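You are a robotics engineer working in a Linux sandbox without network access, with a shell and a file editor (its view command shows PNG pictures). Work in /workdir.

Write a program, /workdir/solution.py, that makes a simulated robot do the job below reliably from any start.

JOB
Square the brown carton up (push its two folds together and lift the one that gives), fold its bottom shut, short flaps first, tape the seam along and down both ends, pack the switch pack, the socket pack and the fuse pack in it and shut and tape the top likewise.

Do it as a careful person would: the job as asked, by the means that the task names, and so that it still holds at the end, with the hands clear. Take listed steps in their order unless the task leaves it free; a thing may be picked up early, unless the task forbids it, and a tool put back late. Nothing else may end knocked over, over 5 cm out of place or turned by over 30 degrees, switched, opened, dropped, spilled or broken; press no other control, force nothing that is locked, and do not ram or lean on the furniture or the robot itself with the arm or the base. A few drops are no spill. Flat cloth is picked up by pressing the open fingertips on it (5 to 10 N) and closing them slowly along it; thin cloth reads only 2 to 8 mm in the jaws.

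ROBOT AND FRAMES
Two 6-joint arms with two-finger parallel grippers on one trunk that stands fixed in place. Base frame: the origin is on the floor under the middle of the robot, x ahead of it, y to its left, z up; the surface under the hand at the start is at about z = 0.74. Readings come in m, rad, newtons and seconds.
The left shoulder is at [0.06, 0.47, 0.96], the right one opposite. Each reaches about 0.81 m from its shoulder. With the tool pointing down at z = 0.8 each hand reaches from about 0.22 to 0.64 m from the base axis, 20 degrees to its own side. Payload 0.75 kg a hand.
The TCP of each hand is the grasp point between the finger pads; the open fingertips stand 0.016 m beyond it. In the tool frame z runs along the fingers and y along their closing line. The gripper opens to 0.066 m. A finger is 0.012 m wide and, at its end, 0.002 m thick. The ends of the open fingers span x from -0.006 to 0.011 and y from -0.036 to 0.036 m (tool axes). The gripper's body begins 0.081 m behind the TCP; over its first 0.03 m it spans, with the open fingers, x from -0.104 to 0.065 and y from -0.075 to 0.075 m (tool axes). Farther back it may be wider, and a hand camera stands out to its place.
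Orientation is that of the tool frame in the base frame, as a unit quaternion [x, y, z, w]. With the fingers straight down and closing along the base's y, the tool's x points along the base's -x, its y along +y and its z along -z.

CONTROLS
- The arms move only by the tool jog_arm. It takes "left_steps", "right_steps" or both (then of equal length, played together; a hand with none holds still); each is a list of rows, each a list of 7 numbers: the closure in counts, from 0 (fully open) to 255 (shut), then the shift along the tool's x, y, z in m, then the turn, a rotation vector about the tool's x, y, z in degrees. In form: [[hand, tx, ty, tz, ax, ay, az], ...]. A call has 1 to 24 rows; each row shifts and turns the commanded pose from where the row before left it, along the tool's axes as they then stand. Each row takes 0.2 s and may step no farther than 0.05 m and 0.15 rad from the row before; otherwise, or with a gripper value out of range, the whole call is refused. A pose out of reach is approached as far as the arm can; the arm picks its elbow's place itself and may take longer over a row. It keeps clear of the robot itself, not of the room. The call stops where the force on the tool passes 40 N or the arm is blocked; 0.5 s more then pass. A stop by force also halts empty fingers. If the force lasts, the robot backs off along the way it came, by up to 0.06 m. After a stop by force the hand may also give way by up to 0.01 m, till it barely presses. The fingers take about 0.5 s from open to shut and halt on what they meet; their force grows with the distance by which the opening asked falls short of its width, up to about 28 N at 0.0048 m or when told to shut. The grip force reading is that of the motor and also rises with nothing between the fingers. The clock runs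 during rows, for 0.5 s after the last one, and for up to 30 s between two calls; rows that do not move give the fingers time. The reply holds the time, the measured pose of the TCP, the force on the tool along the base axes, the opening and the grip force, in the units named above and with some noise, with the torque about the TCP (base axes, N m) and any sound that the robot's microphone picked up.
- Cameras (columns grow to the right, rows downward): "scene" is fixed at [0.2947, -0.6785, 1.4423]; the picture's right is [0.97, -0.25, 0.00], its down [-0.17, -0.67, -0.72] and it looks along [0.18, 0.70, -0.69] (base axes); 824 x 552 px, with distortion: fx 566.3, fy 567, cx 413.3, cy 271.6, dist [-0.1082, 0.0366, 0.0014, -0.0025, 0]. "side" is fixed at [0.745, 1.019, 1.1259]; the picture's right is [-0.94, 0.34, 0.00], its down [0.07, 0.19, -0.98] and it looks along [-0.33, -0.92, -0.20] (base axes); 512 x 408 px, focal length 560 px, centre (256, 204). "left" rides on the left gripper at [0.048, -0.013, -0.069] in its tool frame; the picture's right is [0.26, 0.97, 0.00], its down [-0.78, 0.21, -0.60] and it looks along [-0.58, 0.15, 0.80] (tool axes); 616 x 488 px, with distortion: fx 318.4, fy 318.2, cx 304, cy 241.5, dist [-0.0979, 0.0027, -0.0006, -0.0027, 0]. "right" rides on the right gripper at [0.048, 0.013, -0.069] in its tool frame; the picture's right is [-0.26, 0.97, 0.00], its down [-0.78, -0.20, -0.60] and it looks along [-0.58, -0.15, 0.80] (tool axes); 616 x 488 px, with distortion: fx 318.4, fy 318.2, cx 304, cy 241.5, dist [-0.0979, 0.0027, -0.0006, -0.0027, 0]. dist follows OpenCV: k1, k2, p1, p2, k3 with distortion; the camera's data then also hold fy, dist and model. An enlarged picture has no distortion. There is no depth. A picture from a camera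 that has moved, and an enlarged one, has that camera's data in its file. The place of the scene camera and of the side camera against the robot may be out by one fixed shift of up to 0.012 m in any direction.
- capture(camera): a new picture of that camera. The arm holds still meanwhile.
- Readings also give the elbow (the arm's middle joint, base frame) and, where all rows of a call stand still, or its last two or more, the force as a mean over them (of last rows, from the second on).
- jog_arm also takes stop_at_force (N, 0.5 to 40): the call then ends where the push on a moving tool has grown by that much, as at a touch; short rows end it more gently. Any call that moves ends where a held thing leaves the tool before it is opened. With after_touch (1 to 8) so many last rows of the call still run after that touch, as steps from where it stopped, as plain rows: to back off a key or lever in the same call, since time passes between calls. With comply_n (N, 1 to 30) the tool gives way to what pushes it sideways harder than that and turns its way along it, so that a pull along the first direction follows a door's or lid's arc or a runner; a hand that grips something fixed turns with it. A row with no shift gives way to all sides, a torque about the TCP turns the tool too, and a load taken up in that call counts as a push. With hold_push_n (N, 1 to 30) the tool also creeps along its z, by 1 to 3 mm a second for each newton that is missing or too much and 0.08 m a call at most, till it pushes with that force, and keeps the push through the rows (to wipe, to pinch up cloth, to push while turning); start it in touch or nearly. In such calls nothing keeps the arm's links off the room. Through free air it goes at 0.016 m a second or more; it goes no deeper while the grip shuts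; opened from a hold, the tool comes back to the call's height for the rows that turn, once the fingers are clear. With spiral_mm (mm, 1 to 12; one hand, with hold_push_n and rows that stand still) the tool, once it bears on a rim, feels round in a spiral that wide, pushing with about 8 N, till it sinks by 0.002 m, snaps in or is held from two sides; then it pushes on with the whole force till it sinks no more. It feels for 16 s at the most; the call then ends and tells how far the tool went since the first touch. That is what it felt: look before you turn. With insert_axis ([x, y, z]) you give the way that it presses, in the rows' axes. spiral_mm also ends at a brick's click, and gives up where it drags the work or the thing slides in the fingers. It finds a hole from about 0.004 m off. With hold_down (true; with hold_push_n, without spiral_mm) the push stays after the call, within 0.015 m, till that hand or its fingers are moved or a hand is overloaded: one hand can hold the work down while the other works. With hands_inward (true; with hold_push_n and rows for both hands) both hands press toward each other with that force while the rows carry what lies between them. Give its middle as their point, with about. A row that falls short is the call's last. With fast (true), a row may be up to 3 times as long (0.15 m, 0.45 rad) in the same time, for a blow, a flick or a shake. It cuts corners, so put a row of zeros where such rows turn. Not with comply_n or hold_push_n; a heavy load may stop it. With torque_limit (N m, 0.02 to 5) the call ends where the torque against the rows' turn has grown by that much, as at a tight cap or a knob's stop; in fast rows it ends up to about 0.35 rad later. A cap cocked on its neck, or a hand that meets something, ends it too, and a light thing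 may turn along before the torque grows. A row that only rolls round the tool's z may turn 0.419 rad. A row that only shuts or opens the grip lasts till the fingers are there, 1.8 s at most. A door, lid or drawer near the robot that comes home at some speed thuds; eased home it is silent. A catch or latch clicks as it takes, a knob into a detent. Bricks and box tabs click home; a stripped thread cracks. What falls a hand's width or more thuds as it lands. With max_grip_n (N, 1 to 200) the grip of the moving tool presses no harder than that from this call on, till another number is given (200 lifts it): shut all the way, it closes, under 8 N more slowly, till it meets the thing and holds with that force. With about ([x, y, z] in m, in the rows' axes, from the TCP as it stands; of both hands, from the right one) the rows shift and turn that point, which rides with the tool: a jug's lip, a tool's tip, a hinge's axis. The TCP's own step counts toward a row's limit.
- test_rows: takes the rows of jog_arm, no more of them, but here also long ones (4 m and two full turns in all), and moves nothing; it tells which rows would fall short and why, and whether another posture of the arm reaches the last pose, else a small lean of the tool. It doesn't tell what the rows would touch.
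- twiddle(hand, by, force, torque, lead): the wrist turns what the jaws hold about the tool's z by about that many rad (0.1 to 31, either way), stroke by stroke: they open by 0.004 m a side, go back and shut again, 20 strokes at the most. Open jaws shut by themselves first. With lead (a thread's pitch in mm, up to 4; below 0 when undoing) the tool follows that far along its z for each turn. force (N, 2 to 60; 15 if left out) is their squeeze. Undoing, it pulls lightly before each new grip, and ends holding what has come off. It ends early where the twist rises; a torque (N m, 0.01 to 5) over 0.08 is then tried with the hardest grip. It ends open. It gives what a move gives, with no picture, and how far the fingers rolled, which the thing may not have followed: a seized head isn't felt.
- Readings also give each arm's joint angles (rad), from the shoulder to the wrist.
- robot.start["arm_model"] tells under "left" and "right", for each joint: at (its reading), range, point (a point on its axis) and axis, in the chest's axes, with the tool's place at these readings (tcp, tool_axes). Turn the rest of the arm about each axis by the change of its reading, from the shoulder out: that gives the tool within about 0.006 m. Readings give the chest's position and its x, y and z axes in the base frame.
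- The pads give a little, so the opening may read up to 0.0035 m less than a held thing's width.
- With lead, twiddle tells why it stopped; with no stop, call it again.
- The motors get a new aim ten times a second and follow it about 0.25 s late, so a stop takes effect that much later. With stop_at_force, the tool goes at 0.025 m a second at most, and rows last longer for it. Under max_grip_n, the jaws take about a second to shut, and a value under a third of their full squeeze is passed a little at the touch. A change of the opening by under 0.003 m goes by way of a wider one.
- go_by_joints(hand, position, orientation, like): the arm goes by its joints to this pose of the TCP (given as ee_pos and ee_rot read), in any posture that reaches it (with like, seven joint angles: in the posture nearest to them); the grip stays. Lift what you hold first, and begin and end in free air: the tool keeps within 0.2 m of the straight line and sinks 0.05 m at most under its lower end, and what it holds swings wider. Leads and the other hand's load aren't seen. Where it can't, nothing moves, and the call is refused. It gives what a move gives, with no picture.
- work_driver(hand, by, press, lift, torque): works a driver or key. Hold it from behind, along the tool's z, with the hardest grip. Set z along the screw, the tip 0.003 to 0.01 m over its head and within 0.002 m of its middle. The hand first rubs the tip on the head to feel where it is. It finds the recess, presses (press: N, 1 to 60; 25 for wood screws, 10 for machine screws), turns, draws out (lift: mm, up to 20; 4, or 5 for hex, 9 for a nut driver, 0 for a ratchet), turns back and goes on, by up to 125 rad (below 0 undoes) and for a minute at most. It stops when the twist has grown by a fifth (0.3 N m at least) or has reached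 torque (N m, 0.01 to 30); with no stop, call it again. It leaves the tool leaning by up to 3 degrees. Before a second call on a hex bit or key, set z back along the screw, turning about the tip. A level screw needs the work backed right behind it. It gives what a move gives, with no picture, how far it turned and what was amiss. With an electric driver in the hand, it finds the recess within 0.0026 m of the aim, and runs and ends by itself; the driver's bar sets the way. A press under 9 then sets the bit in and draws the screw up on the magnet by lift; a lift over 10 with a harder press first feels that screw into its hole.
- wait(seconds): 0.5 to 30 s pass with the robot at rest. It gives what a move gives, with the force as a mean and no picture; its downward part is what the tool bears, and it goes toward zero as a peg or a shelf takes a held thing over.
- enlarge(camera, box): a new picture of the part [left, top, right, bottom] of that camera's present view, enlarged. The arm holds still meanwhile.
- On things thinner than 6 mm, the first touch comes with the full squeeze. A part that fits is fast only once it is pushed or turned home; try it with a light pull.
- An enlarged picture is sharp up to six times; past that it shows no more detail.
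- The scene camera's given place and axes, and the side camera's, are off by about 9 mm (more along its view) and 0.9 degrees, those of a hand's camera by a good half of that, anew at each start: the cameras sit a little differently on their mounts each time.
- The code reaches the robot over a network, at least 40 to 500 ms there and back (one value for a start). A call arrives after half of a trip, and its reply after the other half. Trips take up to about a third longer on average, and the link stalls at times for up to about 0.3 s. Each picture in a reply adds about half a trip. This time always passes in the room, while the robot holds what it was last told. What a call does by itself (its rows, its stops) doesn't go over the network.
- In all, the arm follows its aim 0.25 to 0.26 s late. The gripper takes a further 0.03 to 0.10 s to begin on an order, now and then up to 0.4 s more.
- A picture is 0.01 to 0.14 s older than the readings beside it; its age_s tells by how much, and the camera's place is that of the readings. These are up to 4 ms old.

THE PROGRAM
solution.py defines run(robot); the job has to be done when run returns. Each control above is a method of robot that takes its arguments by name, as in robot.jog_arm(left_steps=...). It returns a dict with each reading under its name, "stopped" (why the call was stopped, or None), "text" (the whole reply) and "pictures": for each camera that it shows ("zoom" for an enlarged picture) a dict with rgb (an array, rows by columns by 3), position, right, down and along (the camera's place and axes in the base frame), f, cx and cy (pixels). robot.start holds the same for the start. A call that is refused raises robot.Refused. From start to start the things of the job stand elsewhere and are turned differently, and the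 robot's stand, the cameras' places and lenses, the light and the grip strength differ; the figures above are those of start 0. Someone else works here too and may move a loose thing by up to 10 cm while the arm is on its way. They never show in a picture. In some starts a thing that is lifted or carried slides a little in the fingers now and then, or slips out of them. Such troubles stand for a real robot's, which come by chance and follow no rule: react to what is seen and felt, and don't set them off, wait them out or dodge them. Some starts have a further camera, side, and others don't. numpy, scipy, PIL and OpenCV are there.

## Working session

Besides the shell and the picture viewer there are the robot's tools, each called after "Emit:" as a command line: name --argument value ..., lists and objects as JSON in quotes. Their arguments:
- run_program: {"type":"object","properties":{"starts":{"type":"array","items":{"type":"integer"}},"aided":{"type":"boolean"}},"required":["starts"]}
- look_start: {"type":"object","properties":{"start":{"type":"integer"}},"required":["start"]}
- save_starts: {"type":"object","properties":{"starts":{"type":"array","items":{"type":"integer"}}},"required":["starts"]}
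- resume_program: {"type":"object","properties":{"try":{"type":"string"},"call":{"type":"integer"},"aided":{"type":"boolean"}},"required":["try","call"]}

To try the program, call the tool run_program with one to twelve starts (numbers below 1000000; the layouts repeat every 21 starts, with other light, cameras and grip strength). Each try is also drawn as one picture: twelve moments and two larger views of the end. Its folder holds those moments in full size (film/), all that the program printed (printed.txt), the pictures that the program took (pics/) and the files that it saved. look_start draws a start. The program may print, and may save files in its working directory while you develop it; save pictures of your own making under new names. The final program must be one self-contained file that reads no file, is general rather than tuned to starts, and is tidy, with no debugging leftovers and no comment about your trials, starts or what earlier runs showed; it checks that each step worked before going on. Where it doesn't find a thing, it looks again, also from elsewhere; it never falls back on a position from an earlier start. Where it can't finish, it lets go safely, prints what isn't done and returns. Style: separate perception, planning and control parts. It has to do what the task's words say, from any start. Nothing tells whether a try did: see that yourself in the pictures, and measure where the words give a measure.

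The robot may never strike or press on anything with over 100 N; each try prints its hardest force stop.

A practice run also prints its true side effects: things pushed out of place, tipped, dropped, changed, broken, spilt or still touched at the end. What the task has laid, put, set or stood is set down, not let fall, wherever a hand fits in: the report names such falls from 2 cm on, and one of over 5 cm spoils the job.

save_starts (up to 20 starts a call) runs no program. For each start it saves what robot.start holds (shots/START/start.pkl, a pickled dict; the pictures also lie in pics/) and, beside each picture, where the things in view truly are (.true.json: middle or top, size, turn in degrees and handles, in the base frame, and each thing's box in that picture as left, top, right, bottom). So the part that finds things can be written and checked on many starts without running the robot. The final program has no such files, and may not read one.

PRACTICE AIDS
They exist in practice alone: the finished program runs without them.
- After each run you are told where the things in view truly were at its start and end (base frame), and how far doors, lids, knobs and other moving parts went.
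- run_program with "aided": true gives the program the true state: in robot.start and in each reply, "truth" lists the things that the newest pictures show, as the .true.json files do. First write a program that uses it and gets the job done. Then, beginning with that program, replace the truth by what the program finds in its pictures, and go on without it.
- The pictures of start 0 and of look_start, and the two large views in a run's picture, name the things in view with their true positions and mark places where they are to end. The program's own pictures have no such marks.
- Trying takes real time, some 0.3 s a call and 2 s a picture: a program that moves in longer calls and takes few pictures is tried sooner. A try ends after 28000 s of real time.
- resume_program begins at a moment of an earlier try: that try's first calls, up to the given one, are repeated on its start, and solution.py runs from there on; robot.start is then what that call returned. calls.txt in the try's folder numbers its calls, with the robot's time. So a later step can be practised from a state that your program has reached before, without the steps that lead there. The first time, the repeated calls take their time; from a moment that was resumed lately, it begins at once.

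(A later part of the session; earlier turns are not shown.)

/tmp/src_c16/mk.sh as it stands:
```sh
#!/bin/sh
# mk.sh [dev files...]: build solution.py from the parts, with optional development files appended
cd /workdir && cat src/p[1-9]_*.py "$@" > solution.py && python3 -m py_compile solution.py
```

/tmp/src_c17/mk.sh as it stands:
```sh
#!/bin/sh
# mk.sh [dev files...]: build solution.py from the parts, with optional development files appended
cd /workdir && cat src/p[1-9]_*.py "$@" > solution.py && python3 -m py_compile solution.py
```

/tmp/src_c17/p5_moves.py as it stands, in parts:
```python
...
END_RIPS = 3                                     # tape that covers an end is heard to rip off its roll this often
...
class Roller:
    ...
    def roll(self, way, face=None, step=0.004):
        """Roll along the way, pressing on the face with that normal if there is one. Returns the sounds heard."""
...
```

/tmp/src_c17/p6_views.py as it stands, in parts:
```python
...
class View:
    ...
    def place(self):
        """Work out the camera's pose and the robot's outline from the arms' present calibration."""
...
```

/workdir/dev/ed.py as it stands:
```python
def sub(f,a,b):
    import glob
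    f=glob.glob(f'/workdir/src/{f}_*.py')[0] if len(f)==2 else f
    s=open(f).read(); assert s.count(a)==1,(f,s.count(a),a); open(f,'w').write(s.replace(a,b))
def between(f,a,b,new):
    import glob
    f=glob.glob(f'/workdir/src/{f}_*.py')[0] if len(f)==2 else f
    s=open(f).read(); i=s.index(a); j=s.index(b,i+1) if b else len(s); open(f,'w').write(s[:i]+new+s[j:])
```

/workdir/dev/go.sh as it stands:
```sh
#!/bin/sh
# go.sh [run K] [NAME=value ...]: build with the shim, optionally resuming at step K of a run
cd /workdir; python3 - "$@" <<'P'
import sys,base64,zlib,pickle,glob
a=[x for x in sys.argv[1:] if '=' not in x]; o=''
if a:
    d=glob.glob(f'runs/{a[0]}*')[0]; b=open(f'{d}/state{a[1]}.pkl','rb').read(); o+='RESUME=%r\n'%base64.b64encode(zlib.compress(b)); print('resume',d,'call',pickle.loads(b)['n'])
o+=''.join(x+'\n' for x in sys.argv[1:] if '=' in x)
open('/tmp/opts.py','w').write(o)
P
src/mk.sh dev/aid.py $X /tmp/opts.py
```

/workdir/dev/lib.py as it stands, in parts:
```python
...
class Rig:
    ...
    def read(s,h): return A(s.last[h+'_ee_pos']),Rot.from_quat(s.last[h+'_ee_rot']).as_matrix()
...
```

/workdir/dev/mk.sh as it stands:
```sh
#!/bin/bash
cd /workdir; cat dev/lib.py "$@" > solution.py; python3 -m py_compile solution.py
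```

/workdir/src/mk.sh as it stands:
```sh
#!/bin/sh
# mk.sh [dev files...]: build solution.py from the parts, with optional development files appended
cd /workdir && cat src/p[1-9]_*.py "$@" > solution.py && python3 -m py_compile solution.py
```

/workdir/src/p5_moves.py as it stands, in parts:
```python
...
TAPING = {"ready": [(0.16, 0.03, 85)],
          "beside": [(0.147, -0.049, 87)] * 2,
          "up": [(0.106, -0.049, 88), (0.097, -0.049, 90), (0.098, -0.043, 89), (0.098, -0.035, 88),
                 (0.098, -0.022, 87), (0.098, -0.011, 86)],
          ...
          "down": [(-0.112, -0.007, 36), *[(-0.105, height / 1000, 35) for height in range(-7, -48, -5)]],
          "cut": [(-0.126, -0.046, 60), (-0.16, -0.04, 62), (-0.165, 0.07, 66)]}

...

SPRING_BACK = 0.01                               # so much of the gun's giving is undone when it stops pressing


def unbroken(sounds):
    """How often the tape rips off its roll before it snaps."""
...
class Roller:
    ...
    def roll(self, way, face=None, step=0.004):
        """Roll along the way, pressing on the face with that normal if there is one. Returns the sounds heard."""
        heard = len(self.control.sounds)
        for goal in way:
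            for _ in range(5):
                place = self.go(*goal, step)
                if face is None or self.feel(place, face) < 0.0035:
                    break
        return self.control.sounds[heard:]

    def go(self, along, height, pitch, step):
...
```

```bash
cd /workdir; rm -rf /tmp/src_084; cp -r src /tmp/src_084; python3 - <<'P'
exec(open('dev/ed.py').read())
sub('p5','''          "beside": [(0.147, -0.049, 87)] * 2,
          "up": [(0.106, -0.049, 88), (0.097, -0.049, 90), (0.098, -0.043, 89), (0.098, -0.035, 88),''','''          "beside": [(0.147, -0.046, 87)] * 2,
          "up": [(0.106, -0.046, 88), (0.096, -0.046, 90), (0.097, -0.042, 89), (0.098, -0.035, 88),''')
sub('p5','''"cut": [(-0.126, -0.046, 60), (-0.16, -0.04, 62),''','''"cut": [(-0.126, -0.042, 60), (-0.16, -0.038, 62),''')
sub('p5','''        for goal in way:
            if sounds.count("rip") < END_RIPS:
                sounds += self.roll([goal], -X, 0.003)
        return sounds
''','''        for goal in way:
            heard = self.roll([goal], -X, 0.003)
            sounds += heard
            if sounds.count("rip") >= END_RIPS or "rip" in heard and self.place()[2] < -END_TAPED:
                break
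        return sounds
''')
sub('p5','''stops pressing

''','''stops pressing
END_TAPED = 0.031                                # tape that takes this far down an end covers it

''')
P
dev/go.sh TRUST=True
```

```text
(no output)
```

Emit:
run_program --starts '[76,77,78,79,80,81,82,83,84,85]'

```text
start 76: the program ran to its end; ended at 1437 s after 558 calls; force stops 0; side effects: none; picture: runs/085_start76/film.png
truly, at the start (base frame, m): brown carton middle [0.315, -0.094, 0.742], turned -74.0 degrees; switch pack middle [0.381, 0.132, 0.757], turned 96.0 degrees; brown carton inside top [0.272, -0.106, 0.818], turned -74.0 degrees; socket pack middle [0.524, 0.126, 0.759], turned -124.0 degrees; fuse pack middle [0.595, -0.111, 0.757], turned -54.0 degrees; brown carton back top flap middle [0.441, -0.214, 0.751], turned to 0.0 degrees (shut 90.0, open 0.0); brown carton back wall middle [0.356, -0.238, 0.751], turned to 178.0 degrees (shut 90.0, open 0.0); brown carton front top flap middle [0.4, -0.07, 0.742], turned to 0.0 degrees (shut 90.0, open 0.0); brown carton right top flap middle [0.447, -0.249, 0.744], turned to -0.0 degrees (shut 90.0, open 0.0); brown carton right wall middle [0.366, -0.272, 0.744], turned to 2.0 degrees (shut 90.0, open 0.0); brown carton left top flap middle [0.387, -0.037, 0.748], turned to 0.0 degrees (shut 90.0, open 0.0); brown carton left wall middle [0.305, -0.06, 0.748], turned to 2.0 degrees (shut 90.0, open 0.0); brown carton back bottom flap middle [0.27, -0.263, 0.751], turned to 0.0 degrees (shut 90.0, open 0.0); brown carton right bottom flap middle [0.284, -0.295, 0.744], turned to -0.0 degrees (shut 90.0, open 0.0); brown carton front bottom flap middle [0.229, -0.119, 0.742], turned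 to 0.0 degrees (shut 90.0, open 0.0); brown carton left bottom flap middle [0.223, -0.084, 0.748], turned to 0.0 degrees (shut 90.0, open 0.0)
truly, at the end (base frame, m): brown carton middle [0.42, -0.028, 0.792], turned -39.0 degrees; switch pack middle [0.411, -0.118, 0.764], turned 141.0 degrees; brown carton inside top [0.372, -0.088, 0.748], turned -39.0 degrees; socket pack middle [0.412, -0.118, 0.8], turned -38.0 degrees; fuse pack middle [0.324, -0.053, 0.764], turned 141.0 degrees; brown carton right top flap middle [0.43, -0.135, 0.839], turned to 89.9 degrees (shut 90.0, open 0.0); brown carton back top flap middle [0.349, -0.12, 0.843], turned to 90.0 degrees (shut 90.0, open 0.0); brown carton front top flap middle [0.396, -0.058, 0.843], turned to 90.2 degrees (shut 90.0, open 0.0)
truly, parts that move: brown carton back top flap turns from 90 (shut) to 0 (open) degrees: 0 at the start, -31.5 to 90.3 on the way, 90 at the end; brown carton back wall turns from 90 (shut) to 0 (open) degrees: 178 at the start, 45 to 178 on the way, 90.8 at the end; brown carton front top flap turns from 90 (shut) to 0 (open) degrees: 0 at the start, -32.7 to 90.3 on the way, 90.2 at the end; brown carton right top flap turns from 90 (shut) to 0 (open) degrees: -0 at the start, -103.5 to 104.3 on the way, 89.9 at the end; brown carton right wall turns from 90 (shut) to 0 (open) degrees: 2 at the start, 2 to 135 on the way, 89.2 at the end; brown carton left top flap turns from 90 (shut) to 0 (open) degrees: 0 at the start, -102.9 to 97.3 on the way, 89.9 at the end; brown carton left wall turns from 90 (shut) to 0 (open) degrees: 2 at the start, 2 to 135 on the way, 89.2 at the end; brown carton back bottom flap turns from 90 (shut) to 0 (open) degrees: 0 at the start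, -0.2 to 90.4 on the way, 90 at the end
== 0 look the table over @0 0s 
== 1 square the carton up @42 113s 
== 2 stand the carton bottom up @119 241s 
== 3 fold the bottom shut @135 269s 
== 4 tape the bottom @172 319s 
  strip |rrr|r|rrrr|rrrrrr|r|||r||r||||r|s (-9 0 -4) lateral 0 0
== 5 stand the carton on its bottom @252 458s 
== 6 open the top flaps wide @266 499s 
== 7 pack the switch pack @303 548s 
== 8 pack the socket pack @325 594s 
== 9 pack the fuse pack @357 656s 
== 10 fold the top shut @392 719s 
419 ['tuck:2484', 'fold_top'] STOP stopped in row 2 (right hand): the held thing left the tool; the commanded pose is now the measured one
== 11 tape the top @462 813s 
  strip |rrr|r|rrrr|rrrrrr|r|||r|r|||||r|s (-13 0 -7) lateral 0 0
end @556

start 77: the program ran to its end; ended at 1173 s after 504 calls; force stops 0; side effects: none; picture: runs/085_start77/film.png
truly, at the start (base frame, m): brown carton middle [0.422, -0.093, 0.742], turned -86.0 degrees; switch pack middle [0.364, 0.114, 0.757], turned -40.0 degrees; brown carton inside top [0.378, -0.096, 0.818], turned -86.0 degrees; socket pack middle [0.512, 0.14, 0.759], turned 134.0 degrees; fuse pack middle [0.654, 0.108, 0.757], turned -80.0 degrees; brown carton back wall middle [0.433, -0.243, 0.751], turned to 178.0 degrees (shut 90.0, open 0.0); brown carton front bottom flap middle [0.334, -0.1, 0.742], turned to 0.0 degrees (shut 90.0, open 0.0); brown carton back bottom flap middle [0.344, -0.249, 0.751], turned to 0.0 degrees (shut 90.0, open 0.0); brown carton left wall middle [0.42, -0.058, 0.748], turned to 2.0 degrees (shut 90.0, open 0.0); brown carton left bottom flap middle [0.335, -0.064, 0.748], turned to 0.0 degrees (shut 90.0, open 0.0); brown carton right wall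 middle [0.436, -0.278, 0.744], turned to 2.0 degrees (shut 90.0, open 0.0); brown carton right bottom flap middle [0.351, -0.284, 0.744], turned to -0.0 degrees (shut 90.0, open 0.0); brown carton front top flap middle [0.511, -0.087, 0.742], turned to 0.0 degrees (shut 90.0, open 0.0); brown carton back top flap middle [0.522, -0.236, 0.751], turned to 0.0 degrees (shut 90.0, open 0.0); brown carton left top flap middle [0.505, -0.052, 0.748], turned to 0.0 degrees (shut 90.0, open 0.0); brown carton right top flap middle [0.52, -0.272, 0.744], turned to -0.0 degrees (shut 90.0, open 0.0)
truly, at the end (base frame, m): brown carton middle [0.429, -0.026, 0.792], turned -39.0 degrees; switch pack middle [0.418, -0.114, 0.764], turned 141.0 degrees; brown carton inside top [0.381, -0.086, 0.748], turned -39.0 degrees; socket pack middle [0.416, -0.116, 0.8], turned 141.0 degrees; fuse pack middle [0.332, -0.049, 0.764], turned -39.0 degrees
truly, parts that move: brown carton back wall turns from 90 (shut) to 0 (open) degrees: 178 at the start, 45 to 178 on the way, 90.6 at the end; brown carton front bottom flap turns from 90 (shut) to 0 (open) degrees: 0 at the start, -1.5 to 90.3 on the way, 90 at the end; brown carton back bottom flap turns from 90 (shut) to 0 (open) degrees: 0 at the start, -1.5 to 90.3 on the way, 90 at the end; brown carton left wall turns from 90 (shut) to 0 (open) degrees: 2 at the start, 2 to 135 on the way, 89.4 at the end; brown carton left bottom flap turns from 90 (shut) to 0 (open) degrees: 0 at the start, 0 to 150.4 on the way, 89.7 at the end; brown carton right wall turns from 90 (shut) to 0 (open) degrees: 2 at the start, 2 to 135 on the way, 89.4 at the end; brown carton right bottom flap turns from 90 (shut) to 0 (open) degrees: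 -0 at the start, -0 to 150.2 on the way, 89.7 at the end; brown carton front top flap turns from 90 (shut) to 0 (open) degrees: 0 at the start, -34.6 to 90.3 on the way, 90.2 at the end
== 0 look the table over @0 0s 
== 1 square the carton up @40 106s 
== 2 stand the carton bottom up @82 182s 
== 3 fold the bottom shut @98 210s 
== 4 tape the bottom @135 257s 
  strip |rr||r||rrrr|rrrrrr||||r|||||r|s (-6 0 -6) lateral 0 0
== 5 stand the carton on its bottom @217 378s 
== 6 open the top flaps wide @232 420s 
== 7 pack the switch pack @269 464s 
== 8 pack the socket pack @290 514s 
== 9 pack the fuse pack @317 572s 
== 10 fold the top shut @339 614s 
== 11 tape the top @407 708s 
  strip |rsrsrrr|r|rrrr|rrrrrr|r|||r||r||||r|s (-7 0 -9) lateral 0 0
end @502

start 78: the program ran to its end; ended at 1224 s after 528 calls; force stops 0; side effects: none; picture: runs/085_start78/film.png
truly, at the start (base frame, m): brown carton middle [0.373, -0.151, 0.742], turned -87.0 degrees; switch pack middle [0.343, 0.049, 0.757], turned -156.0 degrees; brown carton inside top [0.328, -0.153, 0.818], turned -87.0 degrees; socket pack middle [0.6, 0.036, 0.759], turned 21.0 degrees; fuse pack middle [0.458, 0.089, 0.757], turned -103.0 degrees; brown carton left bottom flap middle [0.286, -0.12, 0.748], turned to 0.0 degrees (shut 90.0, open 0.0); brown carton front bottom flap middle [0.284, -0.156, 0.742], turned to 0.0 degrees (shut 90.0, open 0.0); brown carton left wall middle [0.371, -0.116, 0.748], turned to 2.0 degrees (shut 90.0, open 0.0); brown carton back bottom flap middle [0.293, -0.305, 0.751], turned to 0.0 degrees (shut 90.0, open 0.0); brown carton back wall middle [0.382, -0.3, 0.751], turned to 178.0 degrees (shut 90.0, open 0.0); brown carton left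 top flap middle [0.456, -0.111, 0.748], turned to 0.0 degrees (shut 90.0, open 0.0); brown carton front top flap middle [0.462, -0.145, 0.742], turned to 0.0 degrees (shut 90.0, open 0.0); brown carton right bottom flap middle [0.299, -0.34, 0.744], turned to -0.0 degrees (shut 90.0, open 0.0); brown carton right wall middle [0.384, -0.336, 0.744], turned to 2.0 degrees (shut 90.0, open 0.0); brown carton back top flap middle [0.47, -0.295, 0.751], turned to 0.0 degrees (shut 90.0, open 0.0); brown carton right top flap middle [0.469, -0.33, 0.744], turned to -0.0 degrees (shut 90.0, open 0.0)
truly, at the end (base frame, m): brown carton middle [0.425, -0.028, 0.792], turned -40.0 degrees; switch pack middle [0.413, -0.118, 0.764], turned -41.0 degrees; brown carton inside top [0.376, -0.087, 0.748], turned -40.0 degrees; socket pack middle [0.415, -0.117, 0.8], turned -40.0 degrees; fuse pack middle [0.331, -0.049, 0.764], turned -40.0 degrees; brown carton right top flap middle [0.433, -0.136, 0.839], turned to 89.9 degrees (shut 90.0, open 0.0); brown carton back top flap middle [0.353, -0.119, 0.843], turned to 90.0 degrees (shut 90.0, open 0.0)
truly, parts that move: brown carton left bottom flap turns from 90 (shut) to 0 (open) degrees: 0 at the start, 0 to 149.8 on the way, 89.7 at the end; brown carton front bottom flap turns from 90 (shut) to 0 (open) degrees: 0 at the start, -1.5 to 90.3 on the way, 90 at the end; brown carton left wall turns from 90 (shut) to 0 (open) degrees: 2 at the start, 2 to 135 on the way, 88.5 at the end; brown carton back bottom flap turns from 90 (shut) to 0 (open) degrees: 0 at the start, -1.5 to 90.3 on the way, 90 at the end; brown carton back wall turns from 90 (shut) to 0 (open) degrees: 178 at the start, 45 to 178 on the way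, 91.5 at the end; brown carton left top flap turns from 90 (shut) to 0 (open) degrees: 0 at the start, -103.4 to 97.4 on the way, 89.9 at the end; brown carton front top flap turns from 90 (shut) to 0 (open) degrees: 0 at the start, -31 to 90.3 on the way, 90.2 at the end; brown carton right bottom flap turns from 90 (shut) to 0 (open) degrees: -0 at the start, -0 to 148.9 on the way, 89.7 at the end
== 0 look the table over @0 0s 
== 1 square the carton up @41 106s 
== 2 stand the carton bottom up @115 236s 
== 3 fold the bottom shut @130 263s 
== 4 tape the bottom @167 309s 
  strip |rr|r||rrrr|rrrrrr|r|r|||r||||r|s (-2 0 -5) lateral 0 0
== 5 stand the carton on its bottom @243 428s 
== 6 open the top flaps wide @258 472s 
== 7 pack the switch pack @296 531s 
== 8 pack the socket pack @318 568s 
== 9 pack the fuse pack @345 620s 
== 10 fold the top shut @369 666s 
== 11 tape the top @436 760s 
  strip |rrr|r|rrrr|rrrrrr|r|||r||r||||r|s (-7 0 -1) lateral 0 0
end @526

start 79: the program ran to its end; ended at 1606 s after 687 calls; force stops 0; side effects: none; picture: runs/085_start79/film.png
truly, at the start (base frame, m): brown carton middle [0.307, -0.133, 0.742], turned -85.0 degrees; switch pack middle [0.241, 0.068, 0.757], turned 128.0 degrees; brown carton inside top [0.262, -0.137, 0.818], turned -85.0 degrees; socket pack middle [0.392, 0.076, 0.759], turned -18.0 degrees; fuse pack middle [0.602, -0.17, 0.757], turned 92.0 degrees; brown carton right top flap middle [0.408, -0.31, 0.744], turned to -0.0 degrees (shut 90.0, open 0.0); brown carton back top flap middle [0.408, -0.275, 0.751], turned to 0.0 degrees (shut 90.0, open 0.0); red tape gun middle [0.443, -0.465, 0.769], turned 16.0 degrees; brown carton left top flap middle [0.388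, -0.091, 0.748], turned to 0.0 degrees (shut 90.0, open 0.0); brown carton left wall middle [0.303, -0.098, 0.748], turned to 2.0 degrees (shut 90.0, open 0.0); brown carton right wall middle [0.323, -0.318, 0.744], turned to 2.0 degrees (shut 90.0, open 0.0); brown carton back wall middle [0.32, -0.283, 0.751], turned to 178.0 degrees (shut 90.0, open 0.0); brown carton front top flap middle [0.395, -0.125, 0.742], turned to 0.0 degrees (shut 90.0, open 0.0); brown carton left bottom flap middle [0.219, -0.106, 0.748], turned to 0.0 degrees (shut 90.0, open 0.0); brown carton right bottom flap middle [0.238, -0.325, 0.744], turned to -0.0 degrees (shut 90.0, open 0.0); brown carton back bottom flap middle [0.231, -0.291, 0.751], turned to 0.0 degrees (shut 90.0, open 0.0)
truly, at the end (base frame, m): brown carton middle [0.434, -0.016, 0.792], turned -45.0 degrees; switch pack middle [0.413, -0.103, 0.764], turned 136.0 degrees; brown carton inside top [0.379, -0.07, 0.748], turned -45.0 degrees; socket pack middle [0.413, -0.105, 0.8], turned -45.0 degrees; fuse pack middle [0.34, -0.027, 0.764], turned 134.0 degrees; brown carton right top flap middle [0.432, -0.123, 0.839], turned to 89.9 degrees (shut 90.0, open 0.0); brown carton back top flap middle [0.353, -0.099, 0.843], turned to 90.1 degrees (shut 90.0, open 0.0)
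truly, parts that move: brown carton right top flap turns from 90 (shut) to 0 (open) degrees: -0 at the start, -103.1 to 104.3 on the way, 89.9 at the end; brown carton back top flap turns from 90 (shut) to 0 (open) degrees: 0 at the start, -32.7 to 90.3 on the way, 90.1 at the end; brown carton left top flap turns from 90 (shut) to 0 (open) degrees: 0 at the start, -102.8 to 99.4 on the way, 89.9 at the end; brown carton left wall turns from 90 (shut) to 0 (open) degrees: 2 at the start, 2 to 135 on the way, 89.1 at the end; brown carton right wall turns from 90 (shut) to 0 (open) degrees: 2 at the start, 2 to 135 on the way, 89.1 at the end; brown carton back wall turns from 90 (shut) to 0 (open) degrees: 178 at the start, 45 to 178 on the way, 90.9 at the end; brown carton front top flap turns from 90 (shut) to 0 (open) degrees: 0 at the start, -31.2 to 90.3 on the way, 90.2 at the end; brown carton left bottom flap turns from 90 (shut) to 0 (open) degrees: 0 at the start, 0 to 149 on the way, 89.7 at the end
== 0 look the table over @0 0s 
== 1 square the carton up @40 102s 
== 2 stand the carton bottom up @106 219s 
== 3 fold the bottom shut @121 241s 
== 4 tape the bottom @158 290s 
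  strip |rrr||rrrrr|rrrrrr|r|||r||||||r|s (-16 0 -11) lateral 0 0
== 5 stand the carton on its bottom @239 414s 
== 6 open the top flaps wide @253 454s 
== 7 pack the switch pack @300 533s 
== 8 pack the socket pack @321 571s 
== 9 pack the fuse pack @347 621s 
== 10 fold the top shut @386 692s 
414 ['tuck:2484', 'fold_top'] STOP stopped in row 2 (right hand): the held thing left the tool; the commanded pose is now the measured one
== 11 tape the top @455 790s 
  SNAG the roller does not get round the corner |rrr|r|rrrr|rrrrr|| (-124 -7 5) (11 0 3) 
  SNAG the roller does not get round the corner |rsrr|r||rrrr|rrrrrr|r| (-124 -9 2) (10 0 2) 
  SNAG the tape does not take |rrr||r (31 -10 12) (10 0 0) 
  SNAG the roller does not get round the corner |rsrsrrr||rrrr|rrrrrr|r| (-123 -3 1) (9 0 2) 
TROUBLE Failure('the tape does not run over the whole seam') [('tape', 2613)]
end @685

start 80: the program ran to its end; ended at 1184 s after 509 calls; force stops 0; side effects: none; picture: runs/085_start80/film.png
truly, at the start (base frame, m): brown carton middle [0.357, -0.008, 0.742], turned -79.0 degrees; switch pack middle [0.311, 0.213, 0.757], turned -65.0 degrees; brown carton inside top [0.313, -0.017, 0.818], turned -79.0 degrees; socket pack middle [0.501, 0.269, 0.759], turned 165.0 degrees; fuse pack middle [0.559, 0.078, 0.757], turned -102.0 degrees; brown carton back wall middle [0.386, -0.155, 0.751], turned to 178.0 degrees (shut 90.0, open 0.0); brown carton back bottom flap middle [0.299, -0.172, 0.751], turned to 0.0 degrees (shut 90.0, open 0.0); brown carton left wall middle [0.35, 0.026, 0.748], turned to 2.0 degrees (shut 90.0, open 0.0); brown carton front bottom flap middle [0.27, -0.025, 0.742], turned to 0.0 degrees (shut 90.0, open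 0.0); brown carton left bottom flap middle [0.267, 0.01, 0.748], turned to 0.0 degrees (shut 90.0, open 0.0); brown carton back top flap middle [0.473, -0.138, 0.751], turned to 0.0 degrees (shut 90.0, open 0.0); brown carton front top flap middle [0.444, 0.009, 0.742], turned to 0.0 degrees (shut 90.0, open 0.0); brown carton left top flap middle [0.433, 0.043, 0.748], turned to 0.0 degrees (shut 90.0, open 0.0); red tape gun middle [0.425, -0.323, 0.769], turned 2.0 degrees; carton leaflet middle [0.75, 0.027, 0.873], turned -91.0 degrees
truly, at the end (base frame, m): brown carton middle [0.428, -0.001, 0.792], turned -37.0 degrees; switch pack middle [0.419, -0.094, 0.764], turned -36.0 degrees; brown carton inside top [0.382, -0.062, 0.748], turned -37.0 degrees; socket pack middle [0.421, -0.095, 0.8], turned 143.0 degrees; fuse pack middle [0.334, -0.027, 0.764], turned -36.0 degrees; red tape gun middle [0.446, -0.322, 0.769], turned 2.0 degrees
truly, parts that move: brown carton back wall turns from 90 (shut) to 0 (open) degrees: 178 at the start, 51.5 to 178 on the way, 91.9 at the end; brown carton back bottom flap turns from 90 (shut) to 0 (open) degrees: 0 at the start, -1.9 to 90.3 on the way, 90 at the end; brown carton left wall turns from 90 (shut) to 0 (open) degrees: 2 at the start, 2 to 128.5 on the way, 88.1 at the end; brown carton front bottom flap turns from 90 (shut) to 0 (open) degrees: 0 at the start, -1.6 to 90.3 on the way, 90 at the end; brown carton left bottom flap turns from 90 (shut) to 0 (open) degrees: 0 at the start, 0 to 149.7 on the way, 89.7 at the end; brown carton back top flap turns from 90 (shut) to 0 (open) degrees: 0 at the start, -32.5 to 90.3 on the way, 90.1 at the end; brown carton front top flap turns from 90 (shut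) to 0 (open) degrees: 0 at the start, -30.9 to 90.3 on the way, 90.2 at the end; brown carton left top flap turns from 90 (shut) to 0 (open) degrees: 0 at the start, -102.6 to 99 on the way, 89.8 at the end
== 0 look the table over @0 0s 
== 1 square the carton up @40 109s 
== 2 stand the carton bottom up @85 191s 
== 3 fold the bottom shut @101 219s 
== 4 tape the bottom @139 269s 
  strip |rrr||rrrr|rrrrrr|r|||r|||||r|s (-3 0 0) lateral 0 0
== 5 stand the carton on its bottom @211 376s 
== 6 open the top flaps wide @226 419s 
== 7 pack the switch pack @263 469s 
== 8 pack the socket pack @286 515s 
== 9 pack the fuse pack @310 567s 
== 10 fold the top shut @344 627s 
371 ['tuck:2484', 'fold_top'] STOP stopped in row 2 (right hand): the held thing left the tool; the commanded pose is now the measured one
== 11 tape the top @414 721s 
  strip |rsrrr||rrrrr|rrrrrr|r|||r|r||||r|s (-6 0 -8) lateral 0 0
end @507

start 81: the program ran to its end; ended at 1135 s after 515 calls; force stops 0; side effects: none; picture: runs/085_start81/film.png
truly, at the start (base frame, m): brown carton middle [0.402, -0.021, 0.742], turned -75.0 degrees; switch pack middle [0.4, 0.191, 0.757], turned 82.0 degrees; brown carton inside top [0.359, -0.032, 0.818], turned -75.0 degrees; socket pack middle [0.656, 0.198, 0.759], turned 28.0 degrees; fuse pack middle [0.544, 0.171, 0.757], turned -80.0 degrees; brown carton left bottom flap middle [0.311, -0.008, 0.748], turned to 0.0 degrees (shut 90.0, open 0.0); brown carton front bottom flap middle [0.316, -0.043, 0.742], turned to 0.0 degrees (shut 90.0, open 0.0); brown carton left wall middle [0.393, 0.013, 0.748], turned to 2.0 degrees (shut 90.0, open 0.0); brown carton back bottom flap middle [0.354, -0.188, 0.751], turned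 to 0.0 degrees (shut 90.0, open 0.0); brown carton left top flap middle [0.475, 0.035, 0.748], turned to 0.0 degrees (shut 90.0, open 0.0); brown carton back wall middle [0.44, -0.166, 0.751], turned to 178.0 degrees (shut 90.0, open 0.0); brown carton right bottom flap middle [0.366, -0.221, 0.744], turned to -0.0 degrees (shut 90.0, open 0.0); brown carton front top flap middle [0.488, 0.002, 0.742], turned to 0.0 degrees (shut 90.0, open 0.0); brown carton right wall middle [0.448, -0.2, 0.744], turned to 2.0 degrees (shut 90.0, open 0.0); brown carton back top flap middle [0.526, -0.143, 0.751], turned to 0.0 degrees (shut 90.0, open 0.0); brown carton right top flap middle [0.531, -0.178, 0.744], turned to -0.0 degrees (shut 90.0, open 0.0)
truly, at the end (base frame, m): brown carton middle [0.43, -0.023, 0.792], turned -39.0 degrees; switch pack middle [0.418, -0.116, 0.764], turned 141.0 degrees; brown carton inside top [0.381, -0.083, 0.748], turned -39.0 degrees; socket pack middle [0.418, -0.114, 0.8], turned -39.0 degrees; fuse pack middle [0.341, -0.045, 0.764], turned -37.0 degrees
truly, parts that move: brown carton left bottom flap turns from 90 (shut) to 0 (open) degrees: 0 at the start, 0 to 150.1 on the way, 89.7 at the end; brown carton front bottom flap turns from 90 (shut) to 0 (open) degrees: 0 at the start, -1.4 to 90.3 on the way, 90 at the end; brown carton left wall turns from 90 (shut) to 0 (open) degrees: 2 at the start, 2 to 134.4 on the way, 88.7 at the end; brown carton back bottom flap turns from 90 (shut) to 0 (open) degrees: 0 at the start, -1.5 to 90.3 on the way, 90 at the end; brown carton left top flap turns from 90 (shut) to 0 (open) degrees: 0 at the start, -103.2 to 95.7 on the way, 89.9 at the end; brown carton back wall turns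 from 90 (shut) to 0 (open) degrees: 178 at the start, 45.6 to 178 on the way, 91.3 at the end; brown carton right bottom flap turns from 90 (shut) to 0 (open) degrees: -0 at the start, -0 to 148.2 on the way, 89.7 at the end; brown carton front top flap turns from 90 (shut) to 0 (open) degrees: 0 at the start, -31 to 90.3 on the way, 90.2 at the end
== 0 look the table over @0 0s 
== 1 square the carton up @40 93s 
== 2 stand the carton bottom up @99 177s 
== 3 fold the bottom shut @114 200s 
== 4 tape the bottom @151 244s 
  strip |rr|r|r|rrrr|rrrrrr||||r|r|||||r|s (-3 0 -3) lateral 0 0
== 5 stand the carton on its bottom @226 357s 
== 6 open the top flaps wide @243 403s 
== 7 pack the switch pack @280 453s 
== 8 pack the socket pack @302 493s 
== 9 pack the fuse pack @326 543s 
== 10 fold the top shut @355 596s 
== 11 tape the top @422 688s 
  strip |rrr||rrrrr|rrrrrr|r|||r|r|||||r|s (-11 0 -3) lateral 0 0
end @513

start 82: the program ran to its end; ended at 1254 s after 492 calls; force stops 0; side effects: none; picture: runs/085_start82/film.png
truly, at the start (base frame, m): brown carton middle [0.363, -0.089, 0.742], turned -87.0 degrees; switch pack middle [0.452, 0.158, 0.757], turned -175.0 degrees; brown carton inside top [0.318, -0.091, 0.818], turned -87.0 degrees; socket pack middle [0.611, 0.132, 0.759], turned 118.0 degrees; fuse pack middle [0.63, -0.096, 0.757], turned 72.0 degrees; brown carton left wall middle [0.361, -0.054, 0.748], turned to 2.0 degrees (shut 90.0, open 0.0); brown carton front bottom flap middle [0.274, -0.094, 0.742], turned to 0.0 degrees (shut 90.0, open 0.0); brown carton left bottom flap middle [0.276, -0.058, 0.748], turned to 0.0 degrees (shut 90.0, open 0.0); brown carton back wall middle [0.371, -0.239, 0.751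], turned to 178.0 degrees (shut 90.0, open 0.0); brown carton back bottom flap middle [0.282, -0.243, 0.751], turned to 0.0 degrees (shut 90.0, open 0.0); brown carton left top flap middle [0.446, -0.049, 0.748], turned to 0.0 degrees (shut 90.0, open 0.0); brown carton front top flap middle [0.451, -0.084, 0.742], turned to 0.0 degrees (shut 90.0, open 0.0); brown carton right wall middle [0.373, -0.274, 0.744], turned to 2.0 degrees (shut 90.0, open 0.0); brown carton right bottom flap middle [0.288, -0.278, 0.744], turned to -0.0 degrees (shut 90.0, open 0.0); brown carton back top flap middle [0.46, -0.234, 0.751], turned to 0.0 degrees (shut 90.0, open 0.0); brown carton right top flap middle [0.458, -0.269, 0.744], turned to -0.0 degrees (shut 90.0, open 0.0)
truly, at the end (base frame, m): brown carton middle [0.431, -0.03, 0.792], turned -40.0 degrees; switch pack middle [0.418, -0.119, 0.764], turned 141.0 degrees; brown carton inside top [0.382, -0.089, 0.748], turned -40.0 degrees; socket pack middle [0.417, -0.118, 0.8], turned 141.0 degrees; fuse pack middle [0.336, -0.053, 0.764], turned 139.0 degrees; brown carton right top flap middle [0.44, -0.138, 0.839], turned to 89.9 degrees (shut 90.0, open 0.0); brown carton back top flap middle [0.36, -0.121, 0.843], turned to 90.0 degrees (shut 90.0, open 0.0); brown carton front top flap middle [0.407, -0.059, 0.843], turned to 90.2 degrees (shut 90.0, open 0.0)
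truly, parts that move: brown carton left wall turns from 90 (shut) to 0 (open) degrees: 2 at the start, 2 to 135 on the way, 88.6 at the end; brown carton front bottom flap turns from 90 (shut) to 0 (open) degrees: 0 at the start, -1.1 to 90.3 on the way, 90 at the end; brown carton left bottom flap turns from 90 (shut) to 0 (open) degrees: 0 at the start, 0 to 149.9 on the way, 89.7 at the end; brown carton back wall turns from 90 (shut) to 0 (open) degrees: 178 at the start, 45 to 178 on the way, 91.4 at the end; brown carton back bottom flap turns from 90 (shut) to 0 (open) degrees: 0 at the start, -1.4 to 90.3 on the way, 90 at the end; brown carton left top flap turns from 90 (shut) to 0 (open) degrees: 0 at the start, -103.4 to 100.9 on the way, 89.9 at the end; brown carton front top flap turns from 90 (shut) to 0 (open) degrees: 0 at the start, -30.8 to 90.3 on the way, 90.2 at the end; brown carton right wall turns from 90 (shut) to 0 (open) degrees: 2 at the start, 2 to 135 on the way, 88.6 at the end
== 0 look the table over @0 0s 
== 1 square the carton up @40 95s 
== 2 stand the carton bottom up @76 153s 
== 3 fold the bottom shut @91 182s 
== 4 tape the bottom @128 230s 
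  strip |rrr||rrr|rrrrrrr|r||||r|||||r|s (-9 0 -2) lateral 0 0
== 5 stand the carton on its bottom @205 357s 
== 6 open the top flaps wide @219 396s 
== 7 pack the switch pack @256 455s 
== 8 pack the socket pack @277 491s 
== 9 pack the fuse pack @299 541s 
== 10 fold the top shut @332 602s 
== 11 tape the top @401 702s 
  strip |rrr||rrrr|rrrrrr|r|||r|r|||||r|s (-9 0 -3) lateral 0 0
end @490

start 83: the program ran to its end; ended at 1194 s after 535 calls; force stops 0; side effects: none; picture: runs/085_start83/film.png
truly, at the start (base frame, m): brown carton middle [0.455, -0.156, 0.742], turned -71.0 degrees; switch pack middle [0.344, 0.049, 0.757], turned 164.0 degrees; brown carton inside top [0.413, -0.17, 0.818], turned -71.0 degrees; socket pack middle [0.495, 0.086, 0.759], turned 5.0 degrees; fuse pack middle [0.639, -0.091, 0.757], turned -73.0 degrees; brown carton back bottom flap middle [0.418, -0.327, 0.751], turned to 0.0 degrees (shut 90.0, open 0.0); brown carton right bottom flap middle [0.433, -0.359, 0.744], turned to -0.0 degrees (shut 90.0, open 0.0); brown carton back wall middle [0.503, -0.298, 0.751], turned to 178.0 degrees (shut 90.0, open 0.0); brown carton left wall middle [0.444, -0.123, 0.748], turned to 2.0 degrees (shut 90.0, open 0.0); brown carton left bottom flap middle [0.363, -0.15, 0.748], turned to 0.0 degrees (shut 90.0, open 0.0); brown carton right wall middle [0.514, -0.332, 0.744], turned to 2.0 degrees (shut 90.0, open 0.0); brown carton front bottom flap middle [0.371, -0.184, 0.742], turned to 0.0 degrees (shut 90.0, open 0.0); brown carton left top flap middle [0.524, -0.096, 0.748], turned to 0.0 degrees (shut 90.0, open 0.0); brown carton back top flap middle [0.587, -0.27, 0.751], turned to 0.0 degrees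 (shut 90.0, open 0.0); brown carton front top flap middle [0.539, -0.128, 0.742], turned to 0.0 degrees (shut 90.0, open 0.0); red tape gun middle [0.584, -0.487, 0.769], turned 2.0 degrees
truly, at the end (base frame, m): brown carton middle [0.424, -0.033, 0.792], turned -41.0 degrees; switch pack middle [0.411, -0.124, 0.764], turned -41.0 degrees; brown carton inside top [0.374, -0.091, 0.748], turned -41.0 degrees; socket pack middle [0.411, -0.124, 0.8], turned -40.0 degrees; fuse pack middle [0.329, -0.052, 0.764], turned 139.0 degrees
truly, parts that move: brown carton back bottom flap turns from 90 (shut) to 0 (open) degrees: 0 at the start, -1.4 to 90.3 on the way, 90 at the end; brown carton right bottom flap turns from 90 (shut) to 0 (open) degrees: -0 at the start, -0 to 148.1 on the way, 89.7 at the end; brown carton back wall turns from 90 (shut) to 0 (open) degrees: 178 at the start, 45 to 178 on the way, 91.5 at the end; brown carton left wall turns from 90 (shut) to 0 (open) degrees: 2 at the start, 2 to 135 on the way, 88.5 at the end; brown carton left bottom flap turns from 90 (shut) to 0 (open) degrees: 0 at the start, 0 to 149.4 on the way, 89.7 at the end; brown carton right wall turns from 90 (shut) to 0 (open) degrees: 2 at the start, 2 to 135 on the way, 88.5 at the end; brown carton front bottom flap turns from 90 (shut) to 0 (open) degrees: 0 at the start, -1 to 90.3 on the way, 90 at the end; brown carton left top flap turns from 90 (shut) to 0 (open) degrees: 0 at the start, -102.1 to 98.8 on the way, 89.9 at the end
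== 0 look the table over @0 0s 
== 1 square the carton up @42 95s 
== 2 stand the carton bottom up @105 211s 
== 3 fold the bottom shut @120 234s 
== 4 tape the bottom @157 284s 
  strip |rrr||rrrrr|rrrrrr|r|||r|r|||||r|s (-14 0 -9) lateral 0 0
== 5 stand the carton on its bottom @236 402s 
== 6 open the top flaps wide @251 436s 
== 7 pack the switch pack @298 505s 
== 8 pack the socket pack @318 546s 
== 9 pack the fuse pack @343 597s 
== 10 fold the top shut @374 653s 
401 ['tuck:2484', 'fold_top'] STOP stopped in row 2 (right hand): the held thing left the tool; the commanded pose is now the measured one
== 11 tape the top @443 743s 
  strip |rrr|r|rrrr|rrrrrr|r||||r||||r|s (-16 0 -7) lateral 0 0
end @533

start 84: the program ran to its end; ended at 1334 s after 519 calls; force stops 0; side effects: none; picture: runs/085_start84/film.png
truly, at the start (base frame, m): brown carton middle [0.276, -0.046, 0.742], turned -81.0 degrees; switch pack middle [0.319, 0.161, 0.757], turned 91.0 degrees; brown carton inside top [0.232, -0.053, 0.818], turned -81.0 degrees; socket pack middle [0.468, 0.131, 0.759], turned -50.0 degrees; fuse pack middle [0.557, -0.043, 0.757], turned 97.0 degrees; brown carton back wall middle [0.3, -0.194, 0.751], turned to 178.0 degrees (shut 90.0, open 0.0); brown carton back top flap middle [0.387, -0.18, 0.751], turned to 0.0 degrees (shut 90.0, open 0.0); brown carton right wall middle [0.305, -0.229, 0.744], turned to 2.0 degrees (shut 90.0, open 0.0); brown carton right top flap middle [0.389, -0.215, 0.744], turned to -0.0 degrees (shut 90.0, open 0.0); brown carton left top flap middle [0.354, 0.002, 0.748], turned to 0.0 degrees (shut 90.0, open 0.0); brown carton back bottom flap middle [0.212, -0.208, 0.751], turned to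 0.0 degrees (shut 90.0, open 0.0); brown carton front top flap middle [0.364, -0.032, 0.742], turned to 0.0 degrees (shut 90.0, open 0.0); brown carton left wall middle [0.27, -0.011, 0.748], turned to 2.0 degrees (shut 90.0, open 0.0); brown carton right bottom flap middle [0.221, -0.242, 0.744], turned to -0.0 degrees (shut 90.0, open 0.0); brown carton front bottom flap middle [0.188, -0.06, 0.742], turned to 0.0 degrees (shut 90.0, open 0.0); brown carton left bottom flap middle [0.186, -0.025, 0.748], turned to 0.0 degrees (shut 90.0, open 0.0)
truly, at the end (base frame, m): brown carton middle [0.427, -0.027, 0.792], turned -39.0 degrees; switch pack middle [0.417, -0.119, 0.764], turned 141.0 degrees; brown carton inside top [0.379, -0.087, 0.748], turned -39.0 degrees; socket pack middle [0.417, -0.117, 0.8], turned -39.0 degrees; fuse pack middle [0.338, -0.052, 0.764], turned 142.0 degrees; brown carton right top flap middle [0.438, -0.137, 0.839], turned to 89.9 degrees (shut 90.0, open 0.0); brown carton back top flap middle [0.36, -0.121, 0.843], turned to 90.1 degrees (shut 90.0, open 0.0); brown carton front top flap middle [0.403, -0.057, 0.843], turned to 90.2 degrees (shut 90.0, open 0.0); brown carton right wall middle [0.468, -0.16, 0.792], turned to 87.5 degrees (shut 90.0, open 0.0)
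truly, parts that move: brown carton back wall turns from 90 (shut) to 0 (open) degrees: 178 at the start, 45 to 178 on the way, 92.5 at the end; brown carton back top flap turns from 90 (shut) to 0 (open) degrees: 0 at the start, -32.9 to 90.3 on the way, 90.1 at the end; brown carton right wall turns from 90 (shut) to 0 (open) degrees: 2 at the start, 2 to 135 on the way, 87.5 at the end; brown carton right top flap turns from 90 (shut) to 0 (open) degrees: -0 at the start, -104.7 to 104.3 on the way, 89.9 at the end; brown carton left top flap turns from 90 (shut) to 0 (open) degrees: 0 at the start, -105.1 to 96.5 on the way, 89.9 at the end; brown carton back bottom flap turns from 90 (shut) to 0 (open) degrees: 0 at the start, -1.5 to 90.4 on the way, 90 at the end; brown carton front top flap turns from 90 (shut) to 0 (open) degrees: 0 at the start, -31.8 to 90.3 on the way, 90.2 at the end; brown carton left wall turns from 90 (shut) to 0 (open) degrees: 2 at the start, 2 to 135 on the way, 87.5 at the end
== 0 look the table over @0 0s 
== 1 square the carton up @40 116s 
== 2 stand the carton bottom up @96 226s 
== 3 fold the bottom shut @111 252s 
== 4 tape the bottom @148 304s 
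  strip |rrr||rrrr|rrrrrrr|r|||r|r|||||r|s (-8 0 -5) lateral 0 0
== 5 stand the carton on its bottom @226 445s 
== 6 open the top flaps wide @240 483s 
== 7 pack the switch pack @278 540s 
== 8 pack the socket pack @300 582s 
== 9 pack the fuse pack @333 652s 
== 10 fold the top shut @356 691s 
383 ['tuck:2484', 'fold_top'] STOP stopped in row 2 (right hand): the held thing left the tool; the commanded pose is now the measured one
== 11 tape the top @426 796s 
  strip |rrr|r|rrr|rrrrrr|r|||r|r|||||r|s (-8 0 -4) lateral 0 0
end @517

start 85: the program ran to its end; ended at 1348 s after 539 calls; force stops 0; side effects: none; picture: runs/085_start85/film.png
truly, at the start (base frame, m): brown carton middle [0.306, -0.127, 0.742], turned -65.0 degrees; switch pack middle [0.352, 0.118, 0.757], turned 29.0 degrees; brown carton inside top [0.266, -0.147, 0.818], turned -65.0 degrees; socket pack middle [0.492, 0.094, 0.759], turned 74.0 degrees; fuse pack middle [0.589, 0.018, 0.757], turned -109.0 degrees; brown carton back wall middle [0.371, -0.263, 0.751], turned to 178.0 degrees (shut 90.0, open 0.0); brown carton back top flap middle [0.451, -0.225, 0.751], turned to 0.0 degrees (shut 90.0, open 0.0); brown carton front top flap middle [0.387, -0.089, 0.742], turned to 0.0 degrees (shut 90.0, open 0.0); brown carton right top flap middle [0.463, -0.258, 0.744], turned to -0.0 degrees (shut 90.0, open 0.0); brown carton left wall middle [0.291, -0.096, 0.748], turned to 2.0 degrees (shut 90.0, open 0.0); brown carton back bottom flap middle [0.291, -0.301, 0.751], turned to 0.0 degrees (shut 90.0, open 0.0); brown carton left top flap middle [0.368, -0.059, 0.748], turned to 0.0 degrees (shut 90.0, open 0.0); brown carton front bottom flap middle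 [0.226, -0.166, 0.742], turned to 0.0 degrees (shut 90.0, open 0.0); brown carton left bottom flap middle [0.215, -0.132, 0.748], turned to 0.0 degrees (shut 90.0, open 0.0); red tape gun middle [0.459, -0.463, 0.769], turned 8.0 degrees; carton leaflet middle [0.747, -0.204, 0.873], turned -92.0 degrees
truly, at the end (base frame, m): brown carton middle [0.433, -0.011, 0.792], turned -43.0 degrees; switch pack middle [0.415, -0.102, 0.764], turned 136.0 degrees; brown carton inside top [0.38, -0.067, 0.748], turned -43.0 degrees; socket pack middle [0.42, -0.103, 0.8], turned 136.0 degrees; fuse pack middle [0.34, -0.026, 0.764], turned -43.0 degrees
truly, parts that move: brown carton back wall turns from 90 (shut) to 0 (open) degrees: 178 at the start, 45 to 178 on the way, 92.5 at the end; brown carton back top flap turns from 90 (shut) to 0 (open) degrees: 0 at the start, -34.2 to 90.3 on the way, 90 at the end; brown carton front top flap turns from 90 (shut) to 0 (open) degrees: 0 at the start, -31.6 to 90.3 on the way, 90.2 at the end; brown carton right top flap turns from 90 (shut) to 0 (open) degrees: -0 at the start, -102.9 to 104.3 on the way, 89.9 at the end; brown carton left wall turns from 90 (shut) to 0 (open) degrees: 2 at the start, 2 to 135 on the way, 87.5 at the end; brown carton back bottom flap turns from 90 (shut) to 0 (open) degrees: 0 at the start, -1.5 to 90.3 on the way, 90 at the end; brown carton left top flap turns from 90 (shut) to 0 (open) degrees: 0 at the start, -103.5 to 98.3 on the way, 89.9 at the end; brown carton front bottom flap turns from 90 (shut) to 0 (open) degrees: 0 at the start, -1.5 to 90.3 on the way, 90 at the end
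== 0 look the table over @0 0s 
== 1 square the carton up @40 107s 
== 2 stand the carton bottom up @108 215s 
== 3 fold the bottom shut @123 237s 
== 4 tape the bottom @160 285s 
  strip |rrr||rrrr|rrrrrrr||||r|r|||||r|s (-5 0 -2) lateral 0 0
== 5 stand the carton on its bottom @238 412s 
== 6 open the top flaps wide @253 451s 
== 7 pack the switch pack @289 512s 
== 8 pack the socket pack @311 554s 
== 9 pack the fuse pack @338 606s 
== 10 fold the top shut @396 715s 
== 11 tape the top @464 802s 
  strip |rrr|r|rrrr|rrrrrr|r|||r|r|||||r|s (-4 0 -5) lateral 0 0
end @537
```

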